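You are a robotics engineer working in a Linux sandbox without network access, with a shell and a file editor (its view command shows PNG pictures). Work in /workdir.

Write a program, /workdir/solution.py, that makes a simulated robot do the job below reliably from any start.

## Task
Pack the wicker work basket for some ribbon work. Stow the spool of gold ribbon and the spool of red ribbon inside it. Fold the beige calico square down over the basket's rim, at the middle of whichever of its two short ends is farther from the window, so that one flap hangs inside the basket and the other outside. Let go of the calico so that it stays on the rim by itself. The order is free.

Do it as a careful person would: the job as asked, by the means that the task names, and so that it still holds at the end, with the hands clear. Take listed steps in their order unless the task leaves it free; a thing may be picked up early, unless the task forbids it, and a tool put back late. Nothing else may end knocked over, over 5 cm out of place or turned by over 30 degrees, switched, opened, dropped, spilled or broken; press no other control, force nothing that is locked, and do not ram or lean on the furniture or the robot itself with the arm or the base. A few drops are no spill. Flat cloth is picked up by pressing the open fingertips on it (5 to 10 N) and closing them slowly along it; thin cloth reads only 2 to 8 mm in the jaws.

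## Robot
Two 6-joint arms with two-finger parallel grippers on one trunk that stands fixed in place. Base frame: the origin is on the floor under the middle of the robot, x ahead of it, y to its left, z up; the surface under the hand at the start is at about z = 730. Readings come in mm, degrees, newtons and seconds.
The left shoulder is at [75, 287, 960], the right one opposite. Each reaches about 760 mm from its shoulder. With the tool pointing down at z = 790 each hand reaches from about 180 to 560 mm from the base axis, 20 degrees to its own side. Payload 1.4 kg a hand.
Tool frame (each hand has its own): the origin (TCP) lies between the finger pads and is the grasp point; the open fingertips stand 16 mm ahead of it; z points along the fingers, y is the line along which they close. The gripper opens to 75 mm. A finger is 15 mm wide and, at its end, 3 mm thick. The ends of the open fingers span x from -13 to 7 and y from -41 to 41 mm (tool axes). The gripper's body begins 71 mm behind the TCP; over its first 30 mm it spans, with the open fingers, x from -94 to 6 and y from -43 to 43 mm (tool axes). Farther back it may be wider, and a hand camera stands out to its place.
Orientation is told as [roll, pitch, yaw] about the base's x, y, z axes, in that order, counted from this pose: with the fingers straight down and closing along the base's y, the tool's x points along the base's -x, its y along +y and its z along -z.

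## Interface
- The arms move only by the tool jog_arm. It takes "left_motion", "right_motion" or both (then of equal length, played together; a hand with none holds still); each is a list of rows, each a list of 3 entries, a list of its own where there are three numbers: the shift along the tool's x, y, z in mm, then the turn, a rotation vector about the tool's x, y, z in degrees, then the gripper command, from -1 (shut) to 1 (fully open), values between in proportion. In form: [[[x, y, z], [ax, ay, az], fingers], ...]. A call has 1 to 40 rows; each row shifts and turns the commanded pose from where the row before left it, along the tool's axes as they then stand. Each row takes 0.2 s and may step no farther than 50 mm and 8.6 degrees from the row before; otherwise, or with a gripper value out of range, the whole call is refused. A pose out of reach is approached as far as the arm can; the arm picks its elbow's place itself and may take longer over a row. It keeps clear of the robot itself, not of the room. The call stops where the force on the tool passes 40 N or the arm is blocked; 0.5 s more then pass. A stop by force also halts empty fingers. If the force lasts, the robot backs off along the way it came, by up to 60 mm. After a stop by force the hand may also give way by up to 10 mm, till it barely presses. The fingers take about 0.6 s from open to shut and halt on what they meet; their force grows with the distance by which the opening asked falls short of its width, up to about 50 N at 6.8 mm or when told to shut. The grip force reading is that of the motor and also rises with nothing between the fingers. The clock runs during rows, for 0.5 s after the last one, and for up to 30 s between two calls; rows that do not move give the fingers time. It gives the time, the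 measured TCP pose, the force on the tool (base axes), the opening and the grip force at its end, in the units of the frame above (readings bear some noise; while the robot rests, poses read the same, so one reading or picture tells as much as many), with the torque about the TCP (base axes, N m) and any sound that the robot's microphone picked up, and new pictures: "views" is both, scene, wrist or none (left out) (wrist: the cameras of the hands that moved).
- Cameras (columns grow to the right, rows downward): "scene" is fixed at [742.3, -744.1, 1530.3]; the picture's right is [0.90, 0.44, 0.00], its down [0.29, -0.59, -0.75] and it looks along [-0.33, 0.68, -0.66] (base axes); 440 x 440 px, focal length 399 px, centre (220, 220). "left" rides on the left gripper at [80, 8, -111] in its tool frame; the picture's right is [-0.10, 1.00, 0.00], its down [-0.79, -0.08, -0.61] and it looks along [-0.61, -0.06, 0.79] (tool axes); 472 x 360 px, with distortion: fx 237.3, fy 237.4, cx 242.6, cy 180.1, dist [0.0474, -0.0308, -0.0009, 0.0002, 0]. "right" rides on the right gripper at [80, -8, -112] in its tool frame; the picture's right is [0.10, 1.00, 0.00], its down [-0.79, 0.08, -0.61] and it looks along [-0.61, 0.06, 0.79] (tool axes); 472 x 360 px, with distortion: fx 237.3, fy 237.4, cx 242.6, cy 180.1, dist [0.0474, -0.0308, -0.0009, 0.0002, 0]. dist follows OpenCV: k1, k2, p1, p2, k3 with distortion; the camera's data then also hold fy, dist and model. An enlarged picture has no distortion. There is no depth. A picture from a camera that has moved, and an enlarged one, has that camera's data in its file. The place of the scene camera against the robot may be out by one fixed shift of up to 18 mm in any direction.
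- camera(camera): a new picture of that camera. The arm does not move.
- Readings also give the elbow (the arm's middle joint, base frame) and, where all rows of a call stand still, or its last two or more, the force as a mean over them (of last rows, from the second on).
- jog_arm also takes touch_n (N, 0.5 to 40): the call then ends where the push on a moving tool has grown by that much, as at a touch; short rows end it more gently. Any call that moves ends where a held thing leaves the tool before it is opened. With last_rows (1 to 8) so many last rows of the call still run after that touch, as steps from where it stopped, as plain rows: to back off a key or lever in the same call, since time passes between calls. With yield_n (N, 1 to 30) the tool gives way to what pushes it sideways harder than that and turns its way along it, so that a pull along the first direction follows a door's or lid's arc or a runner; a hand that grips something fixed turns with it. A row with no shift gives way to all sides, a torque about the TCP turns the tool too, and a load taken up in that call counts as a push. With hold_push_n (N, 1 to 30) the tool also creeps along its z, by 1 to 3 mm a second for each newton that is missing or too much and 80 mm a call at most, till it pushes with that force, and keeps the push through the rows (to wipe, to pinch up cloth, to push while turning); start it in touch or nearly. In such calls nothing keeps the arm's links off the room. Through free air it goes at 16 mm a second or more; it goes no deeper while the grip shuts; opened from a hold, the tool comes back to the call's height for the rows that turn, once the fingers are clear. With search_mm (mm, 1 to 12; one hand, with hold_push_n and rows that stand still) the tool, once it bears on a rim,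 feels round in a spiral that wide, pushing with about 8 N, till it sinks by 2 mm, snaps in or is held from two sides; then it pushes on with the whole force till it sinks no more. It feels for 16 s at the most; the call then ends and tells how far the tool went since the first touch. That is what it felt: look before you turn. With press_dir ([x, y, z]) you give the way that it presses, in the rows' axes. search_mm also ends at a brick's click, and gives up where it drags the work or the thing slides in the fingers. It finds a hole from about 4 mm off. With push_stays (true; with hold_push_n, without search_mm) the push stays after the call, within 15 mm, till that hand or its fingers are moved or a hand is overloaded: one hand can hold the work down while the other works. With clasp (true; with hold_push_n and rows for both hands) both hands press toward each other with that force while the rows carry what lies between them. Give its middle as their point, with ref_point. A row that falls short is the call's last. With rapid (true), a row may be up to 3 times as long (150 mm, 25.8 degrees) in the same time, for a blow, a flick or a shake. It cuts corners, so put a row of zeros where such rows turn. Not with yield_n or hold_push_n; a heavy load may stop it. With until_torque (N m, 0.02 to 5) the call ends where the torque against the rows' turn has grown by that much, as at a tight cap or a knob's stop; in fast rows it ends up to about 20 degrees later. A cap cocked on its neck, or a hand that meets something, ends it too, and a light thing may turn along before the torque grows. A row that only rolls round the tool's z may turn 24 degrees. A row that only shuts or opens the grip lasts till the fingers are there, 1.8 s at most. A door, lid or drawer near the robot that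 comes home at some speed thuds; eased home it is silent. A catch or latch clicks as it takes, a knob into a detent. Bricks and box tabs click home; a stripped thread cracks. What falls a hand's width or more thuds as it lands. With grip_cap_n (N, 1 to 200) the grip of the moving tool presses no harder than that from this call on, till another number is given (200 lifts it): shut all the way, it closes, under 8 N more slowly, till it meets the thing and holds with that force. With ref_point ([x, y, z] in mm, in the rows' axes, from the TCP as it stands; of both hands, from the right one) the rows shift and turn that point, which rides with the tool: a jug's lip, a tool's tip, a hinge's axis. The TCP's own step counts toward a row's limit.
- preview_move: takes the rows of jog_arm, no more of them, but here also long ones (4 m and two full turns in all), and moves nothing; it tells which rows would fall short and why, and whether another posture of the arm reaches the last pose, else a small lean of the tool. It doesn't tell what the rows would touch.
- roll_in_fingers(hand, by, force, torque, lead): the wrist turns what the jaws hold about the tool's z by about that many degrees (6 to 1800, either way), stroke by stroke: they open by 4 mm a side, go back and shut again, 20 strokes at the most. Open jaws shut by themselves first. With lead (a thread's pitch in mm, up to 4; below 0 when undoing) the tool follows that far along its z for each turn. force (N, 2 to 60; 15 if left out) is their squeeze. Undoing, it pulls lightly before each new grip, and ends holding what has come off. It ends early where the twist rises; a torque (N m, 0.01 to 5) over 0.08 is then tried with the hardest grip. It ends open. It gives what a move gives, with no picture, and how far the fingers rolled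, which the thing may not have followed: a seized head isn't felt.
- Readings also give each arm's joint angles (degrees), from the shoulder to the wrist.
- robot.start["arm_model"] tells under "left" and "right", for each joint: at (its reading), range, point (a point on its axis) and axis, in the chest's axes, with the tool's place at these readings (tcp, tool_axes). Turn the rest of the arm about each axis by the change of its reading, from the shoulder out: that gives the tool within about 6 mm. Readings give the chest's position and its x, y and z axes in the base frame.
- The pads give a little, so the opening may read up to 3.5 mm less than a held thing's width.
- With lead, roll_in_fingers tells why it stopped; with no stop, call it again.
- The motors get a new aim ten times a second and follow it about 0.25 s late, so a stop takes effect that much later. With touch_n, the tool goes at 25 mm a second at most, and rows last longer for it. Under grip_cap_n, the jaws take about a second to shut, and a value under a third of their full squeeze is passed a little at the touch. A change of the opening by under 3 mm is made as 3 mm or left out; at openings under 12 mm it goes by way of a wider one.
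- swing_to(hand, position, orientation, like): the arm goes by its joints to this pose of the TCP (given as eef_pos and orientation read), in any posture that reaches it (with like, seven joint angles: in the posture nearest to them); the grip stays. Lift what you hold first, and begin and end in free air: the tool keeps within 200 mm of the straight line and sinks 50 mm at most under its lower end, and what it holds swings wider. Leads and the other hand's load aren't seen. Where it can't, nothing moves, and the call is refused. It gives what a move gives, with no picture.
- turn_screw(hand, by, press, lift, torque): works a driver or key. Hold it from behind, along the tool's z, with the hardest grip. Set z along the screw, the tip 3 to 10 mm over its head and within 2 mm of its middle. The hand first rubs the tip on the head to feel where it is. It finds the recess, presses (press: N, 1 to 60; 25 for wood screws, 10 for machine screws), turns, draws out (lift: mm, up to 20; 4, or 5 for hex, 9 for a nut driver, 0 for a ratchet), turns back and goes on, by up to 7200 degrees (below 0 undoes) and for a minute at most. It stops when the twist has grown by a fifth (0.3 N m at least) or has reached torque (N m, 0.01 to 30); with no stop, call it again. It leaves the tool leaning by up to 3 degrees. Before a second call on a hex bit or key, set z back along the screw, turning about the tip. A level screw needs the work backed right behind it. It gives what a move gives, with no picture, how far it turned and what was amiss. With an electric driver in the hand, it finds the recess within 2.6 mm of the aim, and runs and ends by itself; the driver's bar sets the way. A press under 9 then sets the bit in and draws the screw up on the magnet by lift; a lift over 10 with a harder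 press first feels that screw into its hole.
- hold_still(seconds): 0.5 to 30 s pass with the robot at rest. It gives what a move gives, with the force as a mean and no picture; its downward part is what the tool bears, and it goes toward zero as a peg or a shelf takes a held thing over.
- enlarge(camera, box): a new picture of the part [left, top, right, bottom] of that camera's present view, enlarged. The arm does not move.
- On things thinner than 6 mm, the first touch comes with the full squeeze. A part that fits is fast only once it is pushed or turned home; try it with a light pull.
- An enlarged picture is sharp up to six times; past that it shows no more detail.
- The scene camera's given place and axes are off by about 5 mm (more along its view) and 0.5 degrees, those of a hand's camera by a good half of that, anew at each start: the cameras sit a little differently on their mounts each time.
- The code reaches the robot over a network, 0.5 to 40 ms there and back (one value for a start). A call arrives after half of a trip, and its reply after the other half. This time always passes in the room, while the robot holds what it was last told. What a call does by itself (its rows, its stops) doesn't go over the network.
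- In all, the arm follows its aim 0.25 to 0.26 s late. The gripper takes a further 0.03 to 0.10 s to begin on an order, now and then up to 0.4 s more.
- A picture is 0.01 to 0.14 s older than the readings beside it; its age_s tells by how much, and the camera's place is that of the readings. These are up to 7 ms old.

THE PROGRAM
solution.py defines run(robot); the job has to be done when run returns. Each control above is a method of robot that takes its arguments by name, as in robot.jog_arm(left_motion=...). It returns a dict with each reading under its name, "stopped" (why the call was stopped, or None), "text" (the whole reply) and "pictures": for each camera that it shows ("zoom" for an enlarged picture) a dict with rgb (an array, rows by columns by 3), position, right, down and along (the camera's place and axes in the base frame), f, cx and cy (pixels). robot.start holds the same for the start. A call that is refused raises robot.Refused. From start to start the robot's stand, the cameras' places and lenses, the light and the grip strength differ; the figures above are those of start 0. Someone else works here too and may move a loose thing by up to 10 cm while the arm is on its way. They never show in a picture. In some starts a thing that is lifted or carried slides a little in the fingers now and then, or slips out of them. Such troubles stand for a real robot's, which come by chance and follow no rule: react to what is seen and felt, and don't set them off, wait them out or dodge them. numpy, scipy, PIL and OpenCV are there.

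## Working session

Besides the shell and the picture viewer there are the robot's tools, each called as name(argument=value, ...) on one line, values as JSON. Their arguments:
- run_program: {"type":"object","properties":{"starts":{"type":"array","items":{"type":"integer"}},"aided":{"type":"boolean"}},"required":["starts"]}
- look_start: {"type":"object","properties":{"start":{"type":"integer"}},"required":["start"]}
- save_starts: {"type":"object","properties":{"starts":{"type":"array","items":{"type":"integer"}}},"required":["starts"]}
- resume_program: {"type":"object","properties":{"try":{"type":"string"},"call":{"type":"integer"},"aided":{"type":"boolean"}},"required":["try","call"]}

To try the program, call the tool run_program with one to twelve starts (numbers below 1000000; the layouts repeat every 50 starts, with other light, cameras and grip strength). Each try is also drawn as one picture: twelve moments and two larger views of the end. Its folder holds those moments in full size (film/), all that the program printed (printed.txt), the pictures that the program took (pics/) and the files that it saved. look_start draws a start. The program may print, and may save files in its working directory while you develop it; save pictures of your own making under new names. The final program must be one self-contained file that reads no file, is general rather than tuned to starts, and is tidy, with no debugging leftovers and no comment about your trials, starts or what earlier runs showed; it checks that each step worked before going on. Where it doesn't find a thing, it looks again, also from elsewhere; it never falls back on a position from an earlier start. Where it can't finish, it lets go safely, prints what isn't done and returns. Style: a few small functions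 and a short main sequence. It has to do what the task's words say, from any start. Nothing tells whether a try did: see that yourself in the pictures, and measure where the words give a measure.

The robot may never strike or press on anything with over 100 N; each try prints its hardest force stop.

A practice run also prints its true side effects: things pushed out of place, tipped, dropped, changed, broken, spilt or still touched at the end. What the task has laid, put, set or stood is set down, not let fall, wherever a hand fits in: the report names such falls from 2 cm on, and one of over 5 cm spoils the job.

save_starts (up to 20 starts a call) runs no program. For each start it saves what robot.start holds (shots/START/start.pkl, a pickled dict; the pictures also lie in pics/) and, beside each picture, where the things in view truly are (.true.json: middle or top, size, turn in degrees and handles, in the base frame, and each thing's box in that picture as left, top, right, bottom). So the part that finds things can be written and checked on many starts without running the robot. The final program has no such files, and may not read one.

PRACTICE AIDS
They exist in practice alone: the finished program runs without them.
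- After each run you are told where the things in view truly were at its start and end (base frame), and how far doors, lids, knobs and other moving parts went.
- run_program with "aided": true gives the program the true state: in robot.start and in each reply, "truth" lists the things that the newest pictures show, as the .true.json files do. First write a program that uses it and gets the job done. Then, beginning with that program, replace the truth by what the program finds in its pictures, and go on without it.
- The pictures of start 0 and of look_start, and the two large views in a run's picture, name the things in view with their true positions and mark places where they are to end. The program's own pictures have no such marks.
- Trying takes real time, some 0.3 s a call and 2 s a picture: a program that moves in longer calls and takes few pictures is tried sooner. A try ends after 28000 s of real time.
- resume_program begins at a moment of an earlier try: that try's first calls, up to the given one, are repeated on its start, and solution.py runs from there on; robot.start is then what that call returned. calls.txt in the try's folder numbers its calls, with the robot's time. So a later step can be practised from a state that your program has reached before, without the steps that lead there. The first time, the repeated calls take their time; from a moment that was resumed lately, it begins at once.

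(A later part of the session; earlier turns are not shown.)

```bash
cd /workdir && cat src/job.py
```

```text
# ---------------------------------------------------------------- finding things

class Bench:
    """The two arms, the cameras and what has been seen of the things."""

    def __init__(self, robot):
        self.robot = robot
        self.left, self.right = Arm(robot, 'left'), Arm(robot, 'right')
        self.scene_offset = np.zeros(3)
        self.window = None  # its bearing
        self.basket = self.first_seen = self.home = None  # the basket now, at first, and before it was slid
        self.spools = {}  # colour: its middle and axis, as last seen on the table
        self.stowed = {}  # colour: its middle, in the basket's own axes
        self.sighted, self.handled = set(), set()  # what a hand has measured where it is now, and what one has touched
        self.misses = []  # where a spool stood, and the grasp that did not get it
        self.left_error = np.zeros(3)  # where the left hand measures things, less where the scene camera does
        self.drift = 0.0  # how far left of its aim the basket ends when it is slid
        self.pinch_tilt, self.pinched_edge = -6.0, None

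    def scene(self, around, half):
        """The scene camera's picture of the table round a point, with the camera's place corrected."""
        whole = self.robot.start['pictures']['scene']
        corners = [at_height(around - self.scene_offset + half * heading(a), z) for a in range(0, 360, 30) for z in (TABLE, RIM)]
        pixels, size = project(whole, corners), np.array(whole['rgb'].shape[1::-1])
        low = np.clip(pixels.min(0), 0, size - 80)
        high = np.clip(pixels.max(0), low + 80, size)
        picture = self.robot.enlarge(camera='scene', box=[int(v) for v in (*low, *high)])['pictures']['zoom']
        return dict(picture, position=picture['position'] + self.scene_offset)

    def search(self, name, seek, enough, likely, half=450):
        """Looks round the likely place and then over the whole work area.

        The scene camera looks first and, failing that, each hand's: once for a guess and again closely.
        """
        for around, half in ((likely, half), (WORK_AREA, 450)):
            for arm in (None, *sorted((self.left, self.right), key=lambda arm: apart(arm.shoulder, around))):
                look = arm.overview if arm else self.scene
                guess = seek(look(around, half), around, half)[1]
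                found = seek(look(guess, 220), guess, min(half, 260))
                if arm:
                    arm.park()
                if found[0] > enough:
                    return found[1:]
        raise Trouble(f'{name} is not to be seen')

    def find_basket(self):
        self.basket = self.search('the basket', basket_in, 0.42, self.basket.centre if self.basket else WORK_AREA)[1]
        self.first_seen = self.first_seen or self.basket
        return self.basket

    def bare_share(self, corners):
        """How much bare table shows where a thing with these corners was seen. An arm in the way adds nothing."""
        view = View(self.scene(corners.mean(0), 220), corners.mean(0), 260)
        return mean_under(view.stuff('wood'), cv2.erode(view.silhouette(corners), np.ones((7, 7))))

    def check_basket(self):
        if self.bare_share(self.basket.corners()) > 0.06:
            raise Trouble('the basket has moved')

    def find_spool(self, colour):
        """The spool's middle and axis. Once it has been handled it may lie on its side, near where the hand was."""
        handled = colour in self.handled
        axes = [UP] + [heading(a) for a in range(0, 180, 10) if handled]
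        likely = self.spools[colour][0] if colour in self.spools else WORK_AREA
        seek = lambda *where: spool_in(*where, colour, axes)
        found = self.search(f'the {colour} spool', seek, 0.42, likely, 150 if handled else 450)
        if colour not in self.sighted or apart(found[0], likely) > 45:
            self.spools[colour] = found
            self.sighted.discard(colour)
        return self.spools[colour]


def find_window(bench):
    """Looks round the room with the hand cameras for the window's bearing."""
    for arm, toward in ((bench.left, -10), (bench.right, 0), (bench.left, 60), (bench.right, -60)):
        arm.travel((at_height(arm.shoulder + 420 * heading(toward), 1180), attitude(toward, 80)))
        share, direction = window_in(arm.picture())
        arm.park()
        if share > 0.02:
            bench.window = direction
            return
    raise Trouble('the window is not to be seen')


def sight_spool(arm, colour, middle, toward, tilt):
    """Hovers behind a standing spool until two looks agree. Gives its top as this hand measures it."""
    top, last = at_height(middle, TABLE + SPOOL_HEIGHT), None
    axes = attitude(toward, min(tilt, 38))
    hover = lambda back: arm.near(top - back * axes[:, 2], axes)
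    arm.travel(hover(130))
    for _ in range(8):
        arm.move(hover(75))
        fit, top = spool_top_in(arm.picture(), top, colour)
        if fit < 0.42 or abs(top[2] - TABLE - SPOOL_HEIGHT) > 45:
            raise Trouble('no spool stands where it was seen')
        if last is not None and np.linalg.norm(top - last) < 4:
            return top
        last = top
    raise Trouble('the spool does not keep still')


def align_scene_camera(bench):
    """Corrects the scene camera's place by a spool that both it and the right hand see."""
    arm = bench.right

    def scene_sighting(middle):
        picture = bench.scene(middle, 120)
        fit, top = flange_in(picture, at_height(middle, TABLE + SPOOL_HEIGHT))
        ray = top - picture['position']
        return fit, top + ray * (TABLE + SPOOL_HEIGHT - top[2]) / ray[2]

    for colour in COLOURS:
        middle, _ = bench.find_spool(colour)
        fit, before = scene_sighting(middle)
        if fit > 0.6:
            top = sight_spool(arm, colour, middle, arm.facing(middle), 32)
            arm.park()
            fit, after = scene_sighting(top)
            if fit < 0.6 or apart(before, after) > 5:
                raise Trouble('the spool has moved')
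            bench.scene_offset = at_height(bench.scene_offset + top - after, 0)
            bench.spools.clear()
            return


# ---------------------------------------------------------------- the calico

PINCH_FROM_EDGE = JAWS / 2 + 7
PINCH_ASIDE = 18.0  # the fingers are wedges that widen to the right, so the tips belong left of the middle


def hover_over_calico(bench):
    """Brings the open left hand low over the middle of the calico's edge next to the basket.

    Gives the spot under the hand and how far that is from the edge.
    """
    arm, basket = bench.left, bench.basket
    points = bench.search('the calico', lambda *where: calico_in(*where, basket), 0.15, basket.point(-300))[1]
    bare, flat = bench.bare_share(points), 'calico' not in bench.handled
    if bare > 0.5:
        raise Trouble('the table is bare where the calico seemed to lie')
    along, across, _ = basket.local(points).T
    near, far = np.percentile(along, [1, 99])
    seen = edge = max(far, near + CALICO_SIDE * flat)  # the basket may hide this edge from the scene camera
    for look in range(4):
        pinch = min(edge - PINCH_FROM_EDGE, -BASKET_HALF[0] - 55)
        spot = at_height(basket.point(pinch, np.percentile(across, [3, 97]).mean() + PINCH_ASIDE), TABLE)
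        if look == 0:
            arm.travel(arm.pose(spot + 150 * UP, basket.yaw, -90, bench.pinch_tilt))
        arm.arrive(arm.pose(spot + 38 * UP, basket.yaw, -90, bench.pinch_tilt), step=15)
        ahead = calico_edge_in(arm.picture(), spot, basket.axes[0], 12)
        if ahead is None:
            raise Trouble("the calico's edge is not where it was seen")
        edge, before = pinch + ahead, edge
        if abs(edge - before) < 4:
            break
    if bench.bare_share(points) > bare + 0.06:
        raise Trouble('the calico has moved')
    if flat:
        bench.left_error = np.clip(edge - seen, -20, 20) * basket.axes[0]
    return spot, ahead


def pinch_calico(bench):
    """Presses the fingertips on the calico, closes them slowly along it and lifts the fold that they gather.

    Gives the length of cloth behind the pinch. A miss drags the calico along with the one fingertip
    that bore on it, which tells how to lean the hand next time.
    """
    arm, yaw = bench.left, bench.basket.yaw
    spot, from_edge = hover_over_calico(bench)
    edge = spot @ heading(yaw) + from_edge
    if bench.pinched_edge is not None:
        bench.pinch_tilt = np.clip(bench.pinch_tilt - 4 * np.sign(edge - bench.pinched_edge), -14, 6)
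    above = lambda height: arm.pose(spot + height * UP, yaw, -90, bench.pinch_tilt)
    arm.move(above(20), step=8)
    bench.handled.add('calico')
    arm.fingers(JAWS, 7, hold_push_n=8)
    arm.opening = 0
    arm.play([(np.zeros(3), np.zeros(3), opening) for opening in [*np.linspace(JAWS, 0, 23)[1:], 0]], hold_push_n=8)
    arm.way_back = [above(120), above(35)]
    tail = 110 + (calico_edge_in(arm.picture(), at_height(arm.pos - 110 * heading(yaw), TABLE), -heading(yaw), 70) or 40)
    arm.move((arm.pos + 50 * UP, arm.axes))
    bench.pinched_edge = edge if arm.width < 0.8 else None
    if arm.width < 0.8:
        raise Trouble('the pinch took no cloth')
    return tail


def fold_over_rim(bench, tail):
    """Draws the pinched calico up the near wall and down into the basket, and lets go.

    On the way up the fingers lean back as far as they can, so that the cloth's corners droop ahead of it.
    """
    arm, basket = bench.left, bench.basket
    radius = np.clip(tail - 93, 42, 67)  # from the rim to the pinch, for two equal flaps

    def tips_at(inward, up, lean=10, aside=PINCH_ASIDE / 3):
        tips = basket.point(inward - RIM_LINE, aside, up) + bench.left_error
        axes = arm.pose(tips + 10 * UP, basket.yaw, -90, lean)[1]
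        return arm.pose(tips - 16 * axes[:, 2], basket.yaw, -90, lean)

    tilt = arm.least_tilt(basket.point(radius - RIM_LINE) + bench.left_error, basket.yaw, -90, 10)
    end = min(130, 180 - tilt - np.degrees(np.arcsin(32 * np.cos(np.radians(tilt)) / radius)))
    arc = [tips_at(radius * np.sin(a), radius * np.cos(a)) for a in np.radians([37, *np.linspace(60, end, 4)])]
    way_out = [tips_at(radius, 15), tips_at(radius - 10, 80)]
    way_up = [tips_at(inward, up, -20, PINCH_ASIDE)
              for inward, up in ((-90, 40), (-45, radius + 21), (-5, radius + 28), (radius / 2, radius + 25))]
    arm.move(way_up[0])
    bench.check_basket()
    arm.move(*way_up[1:3])
    arm.move(way_up[3])
    arm.arrive(arc[0], within=5)
    arm.arrive(*arc[1:], within=5)
    arm.way_back = []
    arm.fingers(20)
    arm.move(*way_out, step=12)


def calico_hangs(bench):
    """Whether the calico covers the middle of the near rim, with a fair part of it outside.

    The rest of the square then has to hang inside.
    """
    arm, basket = bench.left, bench.basket
    rim = [basket.point(inward - RIM_LINE, across) for inward in (-7, 7) for across in (-35, 35)]
    view = View(bench.scene(basket.point(-RIM_LINE), 150), basket.point(-RIM_LINE), 80)
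    bare = mean_under(view.stuff('wicker'), view.silhouette(rim))
    arm.travel(arm.pose(basket.point(-RIM_LINE - 90, 0, 100), basket.yaw, 0, 12))
    flap = flap_in(arm.picture(), basket)
    arm.park()
    if bare < 0.5 and flap < 40:
        raise Trouble('too little of it hangs outside')
    return bare < 0.5 and flap < 245


def hang_calico(bench):
    basket = bench.find_basket()
    if bench.window is None:
        find_window(bench)
    if heading(bench.window) @ basket.axes[0] < 0:
        raise Trouble('the end farther from the window is out of reach')
    if 'calico' not in bench.handled or not calico_hangs(bench):
        fold_over_rim(bench, pinch_calico(bench))
        bench.left.park()
        bench.find_basket()
        if not calico_hangs(bench):
            raise Trouble('the calico does not hang on the rim')


def stroke_calico(arm, rim, basket, tilt, length):
    """Presses the fingertips on the calico on top of the rim and slides it along, so far to the left.

    The jaws are turned a little from the rim's line, so that one tip or the other is sure to bear on it.
    """
    axes, rows = attitude(basket.yaw, tilt, 20), int(abs(length) / 4) + 1
    start = rim - length / 2 * basket.axes[1] - axes @ [-3, 0, 16]
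    arm.opening = 56
    arm.arrive(arm.near(start + 55 * UP, axes), step=15, within=5)
    arm.arrive(arm.pose(start + 12 * UP, basket.yaw, 20, tilt))
    press = dict(hold_push_n=5, press_dir=list(map(float, -UP @ arm.axes)))
    arm.fingers(arm.opening, 6, **press)
    arm.play([(length / rows * basket.axes[1] @ arm.axes, np.zeros(3), arm.opening)] * rows, **press)
    arm.move(arm.near(arm.pos + 60 * UP, arm.axes))


def centre_calico(bench):
    """Brings the calico back to the middle of the end, from which it creeps while the basket is slid."""
    arm = bench.left
    for tolerance in (14, 18, 22, 26):
        basket = bench.find_basket()
        rim = basket.point(-RIM_LINE - 3) + bench.left_error
        tilt = arm.least_tilt(rim + 30 * UP, basket.yaw, 20)
        axes, arm.opening = attitude(basket.yaw, tilt), 0  # shut, the fingers leave the basket's sides in view
        arm.travel(arm.near(rim + 15 * basket.axes[0] - 130 * axes[:, 2], axes))
        offset = calico_offset_in(arm.picture(), basket)
        if offset is None:
            raise Trouble('no calico shows on the rim')
        if abs(offset) < tolerance:
            return arm.park()
        bench.check_basket()
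        bench.home = bench.home or basket
        stroke_calico(arm, rim, basket, tilt, -offset - 15 * np.sign(offset))  # the soft joints take up the excess
        arm.park()
    raise Trouble('the calico does not come to the middle')


# ---------------------------------------------------------------- the basket

def slide_basket(bench, goal):
    """One stroke toward the goal, with the rim held at the near end or, to go sideways, at the left side."""
    arm, basket = bench.left, bench.basket
    along, across, _ = np.abs(basket.local(goal.centre))
    by_side = across > along and arm.least_tilt(basket.point(0, BASKET_HALF[1]), basket.yaw) < 40
    handle, twist, opening = ((0, BASKET_HALF[1] - 4, -12), 0, 48) if by_side else ((-RIM_LINE - 6, 0, -12), -90, 64)
    held = lambda place: place.point(*handle) + bench.left_error
    lean_for = lambda *places: max(arm.least_tilt(held(place) + 6 * UP, place.yaw, twist) for place in places)
    if lean_for(basket, goal) > 28 and along > 150:
        goal = basket.toward(goal, 130 / along)
    aim = Basket(goal.point(0, -bench.drift), goal.yaw)
    start, end, tilt = held(basket), held(aim), lean_for(basket, aim)
    grip, release = arm.pose(start, basket.yaw, twist, tilt), arm.pose(end, goal.yaw, twist, tilt)
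    arm.opening = opening
    arm.travel(arm.near(start + 130 * UP, grip[1]))
    arm.arrive(arm.near(start + 55 * UP, grip[1]), step=15, within=5)
    bench.check_basket()
    if arm.arrive(grip) > 8:
        raise Trouble('the hand has met something')
    arm.fingers(0, 3, grip_cap_n=20)
    if not 5 < arm.width < 40:
        raise Trouble('the jaws did not take the rim')
    bench.home = bench.home or basket
    arm.arrive((start + 6 * UP, grip[1]), (end + 6 * UP, release[1]), release, step=9, within=7)
    arm.move((arm.pos + 12 * heading(bearing(start - end)), arm.axes))  # eases the soft wrist, or it springs on
    arm.fingers(opening)
    arm.move((arm.pos - 70 * arm.axes[:, 2], arm.axes))
    arm.park()
    bench.drift = np.clip(bench.drift + 0.7 * goal.local(bench.find_basket().centre)[1], -20, 20)


def place_for_packing(bench, colour):
    """Where the basket is best packed: where it is, or drawn past the spools to where the calico lay."""
    now, first = bench.basket, bench.first_seen
    waiting = {other: middle for other, (middle, _) in bench.spools.items() if other not in bench.stowed}
    gap = lambda place: min(place.outside(middle) for middle in waiting.values()) - SPOOL_RADIUS

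    def cost(place):
        trial, stowing = copy.copy(bench), 0
        trial.basket, trial.stowed = place, dict(bench.stowed)
        for weight, other in zip((1, 0.5), sorted(waiting, key=lambda other: other != colour)):
            plan = plan_pick(trial, other)
            stowing += weight * plan.cost
            if plan.grasp:
                trial.stowed[other] = place.local(plan.spot)
        if place is now:
            return stowing
        least = min(gap(now.toward(place, part)) for part in (0.3, 0.5, 0.75, 1))
        effort = (45 if bench.home else 20) + 0.02 * apart(place.centre, now.centre) + max(0, first.local(place.centre)[1] - 30)
        return stowing + effort + max(0, 20 - least) + 500 * (least < min(gap(now), 12) - 4)

    places = [Basket(first.point(-pull, aside), first.yaw) for pull in range(0, 241, 20) for aside in range(0, 76, 15)]
    return min([now] + [place for place in places if place.point(-RIM_LINE)[0] > 295 and apart(place.centre, now.centre) > 20], key=cost)


def bring_basket(bench, colour):
    for _ in range(3):
        place = place_for_packing(bench, colour)
        if place is bench.basket:
            return
        slide_basket(bench, place)


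def return_basket(bench):
    bench.find_basket()
    home = bench.home or bench.basket
    for _ in range(3):
        if apart(bench.basket.centre, home.centre) > 27 or abs(bench.basket.yaw - home.yaw) > 15:
            slide_basket(bench, home)
    if apart(bench.basket.centre, home.centre) > 35 or abs(bench.basket.yaw - home.yaw) > 20:
        raise Trouble('the basket does not come to its place')


# ---------------------------------------------------------------- the spools

SPOTS = list(itertools.product((-68, -52, -36, 12, 28, 48, 68, 88), (-28, 28)))  # in the basket's own axes
FLANGE_IN_JAWS = np.array([-8.0, 0.0, -6.0])
CORE_IN_JAWS = np.array([-12.0, 0.0, 4.0])
HAND_CAMERA = np.array([80.0, 0.0, -111.0])
HAND_OUTLINE = np.array(
    [[x, y, z] for y in (-41, 41) for z in np.linspace(16, -71, 7) for x in (7, -13 + 0.93 * (z - 16))]
    + [HAND_CAMERA + corner for corner in itertools.product((-15, 15), (-22, 0, 22), (-15, 15))])


def crowding(bench, colour, *poses):
    """A cost that grows as the open hand and its camera near the table, the basket's wall or the other spool."""
    points = np.vstack([pos + HAND_OUTLINE @ axes.T for pos, axes in poses])
    gap = lambda level, top: np.hypot(np.maximum(level, 0), np.maximum(points[:, 2] - top, 0)).min()
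    gaps = [gap(np.abs(bench.basket.outside(points) + 9) - 9, RIM), gap(0, TABLE - 8)]
    for other, (middle, _) in bench.spools.items():
        middle = bench.basket.point(*bench.stowed[other]) if other in bench.stowed else middle
        if other != colour:
            gaps.append(gap(np.linalg.norm((points - middle)[:, :2], axis=1) - SPOOL_RADIUS, FLOOR + SPOOL_HEIGHT))
    return 0.4 * max(0, 16 - min(gaps)) ** 2 if min(gaps) > 1 else np.inf


Plan = collections.namedtuple('Plan', 'cost grasp run_up spot')
NO_PLAN = Plan(400, None, 0, None)


class Grasp:
    """A way to hold a spool: a standing one across its top flange, a lying one across its core.

    A standing spool that the hand has tipped since it took it lands on its edge and rocks back from there.
    """

    def __init__(self, arm, toward, tilt, twist, standing, tipped=0.0):
        self.arm, self.toward, self.tilt, self.twist, self.standing = arm, toward, tilt, twist, standing
        self.axes = attitude(toward, tilt, twist)
        top = (SPOOL_HEIGHT / 2 + min(8, 0.5 * abs(tipped))) * UP - 1.3 * tipped * heading(toward)
        self.hold = top - self.axes @ FLANGE_IN_JAWS if standing else -self.axes @ CORE_IN_JAWS

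    def at(self, middle, back=0.0, up=0.0):
        """The hand's pose for a spool with this middle, or so far back and up from it."""
        return middle + self.hold - back * heading(self.toward) + up * UP, self.axes

    def approach(self, middle, run_up):
        """The poses before the hold: level from behind a flange, so that it centres itself, else along the fingers."""
        if self.standing:
            return [self.arm.near(*self.at(middle, run_up, 50)), self.at(middle, run_up)]
        return [self.at(middle, d * np.sin(np.radians(self.tilt)), d * np.cos(np.radians(self.tilt))) for d in (110, 55)]


def plan_place(bench, colour, held):
    """The best free spot in the basket, with the grasp turned so that it reaches there and keeps clear.

    The first spool belongs beyond the middle, so that the hand need not reach over it with the second.
    """
    best, arm, wanted = NO_PLAN, held.arm, -52 if bench.stowed else 28
    for spot in sorted(SPOTS, key=lambda spot: abs(spot[0] - wanted)):
        middle = at_height(bench.basket.point(*spot), FLOOR + SPOOL_HEIGHT / 2)
        room = min([apart(spot, other) - 2 * SPOOL_RADIUS for other in bench.stowed.values()] + [28])
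        for turn, change in itertools.product((0, -15, 15), sorted(range(-27, 28, 3), key=abs)):
            cost = 0.4 * abs(spot[0] - wanted) + 1.5 * (28 - room) + 0.3 * abs(turn) + abs(change) + 2 * max(0, held.tilt + change - 34)
            if room > 12 and cost < best.cost:
                grasp = Grasp(arm, arm.facing(middle) + turn, held.tilt + change, held.twist, held.standing, change)
                if arm.reaches(*grasp.at(middle)):
                    cost += crowding(bench, colour, grasp.at(middle), grasp.at(middle, 15, 30))
                    if cost < best.cost:
                        best = Plan(cost, grasp, 0, middle)
    return best


def pick_cost(bench, colour, grasp, run_up):
    """Low for a grasp that leans little, keeps clear, has the spool in sight and has not failed before."""
    arm, middle = grasp.arm, bench.spools[colour][0]
    approach = grasp.approach(middle, run_up)
    sight = np.linspace(middle, approach[-1][0] + grasp.axes @ HAND_CAMERA, 14)
    hidden = np.any((bench.basket.outside(sight) < 8) & (sight[:, 2] < RIM))
    misses = sum(apart(place, middle) < 25 and old.arm is arm and abs(old.toward - grasp.toward) < 15 for place, old in bench.misses)
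    strain = grasp.tilt + 2 * max(0, grasp.tilt - 36) + 0.3 * abs(grasp.toward - arm.facing(middle)) + 0.1 * abs(grasp.twist)
    unaligned = arm.sign * (3 if grasp.standing else 30)  # the scene camera is aligned with the right hand
    return strain + unaligned - 0.4 * run_up + crowding(bench, colour, *approach, grasp.at(middle)) + 70 * hidden + 30 * misses


def plan_pick(bench, colour, arms=None):
    """The best grasp that also reaches on to a free spot in the basket."""
    middle, axis = bench.spools[colour]
    best, standing = NO_PLAN, axis[2] > 0.5
    for arm in arms or (bench.right, bench.left):
        picks = [NO_PLAN]
        for toward in arm.facing(middle) + np.arange(-30, 31, 10):
            for tilt in range(32 if standing else 16, 72, 2):
                twist = 0 if standing else (90 - bearing(axis @ attitude(toward, tilt))) % 180 - 90
                grasp = Grasp(arm, toward, tilt, twist, standing)
                if arm.reaches(*grasp.at(middle)):
                    picks += [Plan(pick_cost(bench, colour, grasp, run_up), grasp, run_up, None) for run_up in (42, 22)]
                    break
        pick = min(picks, key=lambda plan: plan.cost)
        place = plan_place(bench, colour, pick.grasp) if pick.grasp else NO_PLAN
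        if place.grasp and pick.cost + place.cost < best.cost:
            best = Plan(pick.cost + place.cost, pick.grasp, pick.run_up, place.spot)
    return best


def pick_spool(bench, colour, plan):
    """Takes the spool and lifts it higher than the rim. Gives the grasp and the error of the hand's readings."""
    (cost, grasp, run_up, _), arm = plan, plan.grasp.arm
    seen = middle = bench.spools[colour][0]
    if grasp.standing:
        seen = sight_spool(arm, colour, middle, grasp.toward, grasp.tilt) - SPOOL_HEIGHT / 2 * UP
        bench.spools[colour] = at_height(seen, middle[2]), UP
        bench.sighted.add(colour)
        cost, grasp, run_up, _ = plan_pick(bench, colour, [arm])
    else:
        arm.travel(arm.near(*grasp.at(middle, 40, 150)))
    moved = apart(seen, middle) > 25
    if grasp is None or moved and cost > plan.cost + 20:
        raise Trouble('the spool has moved')
    bench.sighted.discard(colour)
    bench.handled.add(colour)
    if arm.arrive(*grasp.approach(seen, run_up)) > 8:
        raise Trouble('the hand has met something')
    if grasp.standing:
        fit, aside = ribbon_in(arm.picture(), seen, colour)
        if fit < 0.3 or abs(aside) > 16:
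            raise Trouble('the spool is not ahead of the jaws')
    arm.arrive(grasp.at(seen), step=8)
    arm.fingers(0, 5, grip_cap_n=16)
    if arm.width < (62 if grasp.standing else 45):
        raise Trouble('the jaws did not take the spool')
    lift = [arm.near(*grasp.at(seen, back, up)) for back, up in ((0, 25), (15, 122))]
    arm.way_back = [*lift[::-1], grasp.at(seen)]
    arm.move(*lift)
    return grasp, (seen - middle) * [not moved, not moved, 1]


def place_spool(bench, colour, held, error):
    """Sets the held spool down on the basket's floor, lets go and looks that it stays there."""
    arm = held.arm
    bench.check_basket()
    _, grasp, _, middle = plan_place(bench, colour, held)
    bench.spools[colour], goal = (middle, UP), middle + error
    above = lambda back, up: arm.pose(grasp.at(goal, back, up)[0], grasp.toward, grasp.twist, grasp.tilt)
    arm.arrive(above(5, 112), step=18, within=6)
    arm.way_back.insert(0, above(5, 112))
    if colour in LOOSE_ENDS:  # held high over the basket, the spool draws its ribbon in over the rim
        high = grasp.at(goal, 0, RIM - FLOOR + LOOSE_ENDS[colour])[0]
        tilt = min(arm.least_tilt(high, grasp.toward, grasp.twist, grasp.tilt), 62)
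        arm.move(arm.near(high, attitude(grasp.toward, tilt, grasp.twist)), above(5, 112), step=18)
    bench.check_basket()
    arm.arrive(above(0, 25), step=12)
    arm.arrive(grasp.at(goal, 0, -3), step=6, within=4)
    arm.way_back = []
    arm.fingers(JAWS, 3)
    arm.move(above(8, 50), arm.near(*grasp.at(goal, 40, 85)), step=10)
    picture = arm.picture()
    fit, found = flange_in(picture, goal + SPOOL_HEIGHT / 2 * UP) if held.standing else (ribbon_in(picture, goal, colour)[0], goal)
    if fit > 0.42 and bench.basket.outside(found - error) < -30:
        bench.stowed[colour] = bench.basket.local(found - error)
    arm.park()


def stow_spool(bench, colour):
    """Stows the spool wherever it is now: after a mishap it may lie on its side, or in the basket already."""
    for again in (False, True):
        if colour in bench.stowed:
            return
        middle, _ = bench.find_spool(colour)
        if bench.find_basket().outside(middle) < -20:
            bench.stowed[colour] = bench.basket.local(middle)
            return
        if again:
            raise Trouble('the spool did not stay in the basket')
        bring_basket(bench, colour)
        plan = plan_pick(bench, colour)
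        if not plan.grasp:
            raise Trouble('no hand gets it into the basket')
        try:
            held = pick_spool(bench, colour, plan)
        except Trouble:
            bench.misses.append((middle, plan.grasp))
            raise
        place_spool(bench, colour, *held)


# ---------------------------------------------------------------- the job

def attempt(bench, step, *details, tries=4):
    """Tries a step until it works, with the hands cleared in between. Gives the last trouble, if it never did."""
    for _ in range(tries):
        try:
            return step(bench, *details)
        except (Trouble, bench.robot.Refused) as error:
            trouble = str(error)
        for arm in (bench.left, bench.right) * 2:
            try:
                arm.withdraw()
            except (Trouble, bench.robot.Refused):
                pass
    return trouble


def survey(bench):
    for arm in (bench.left, bench.right):
        arm.park()
    align_scene_camera(bench)
    for colour in COLOURS:
        bench.find_spool(colour)


def run(robot):
    bench = Bench(robot)
    attempt(bench, survey)
    troubles = {'calico on the rim': attempt(bench, hang_calico, tries=6)}
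    for colour in COLOURS * 2:
        troubles[f'{colour} spool in the basket'] = attempt(bench, stow_spool, colour)
    attempt(bench, return_basket)
    troubles['calico on the rim'] = attempt(bench, hang_calico, tries=3) or attempt(bench, centre_calico, tries=2)
    troubles['basket back in its place'] = attempt(bench, return_basket)
    for part, trouble in troubles.items():
        print(f'NOT DONE: {part}: {trouble}' if trouble else f'done: {part}')
```

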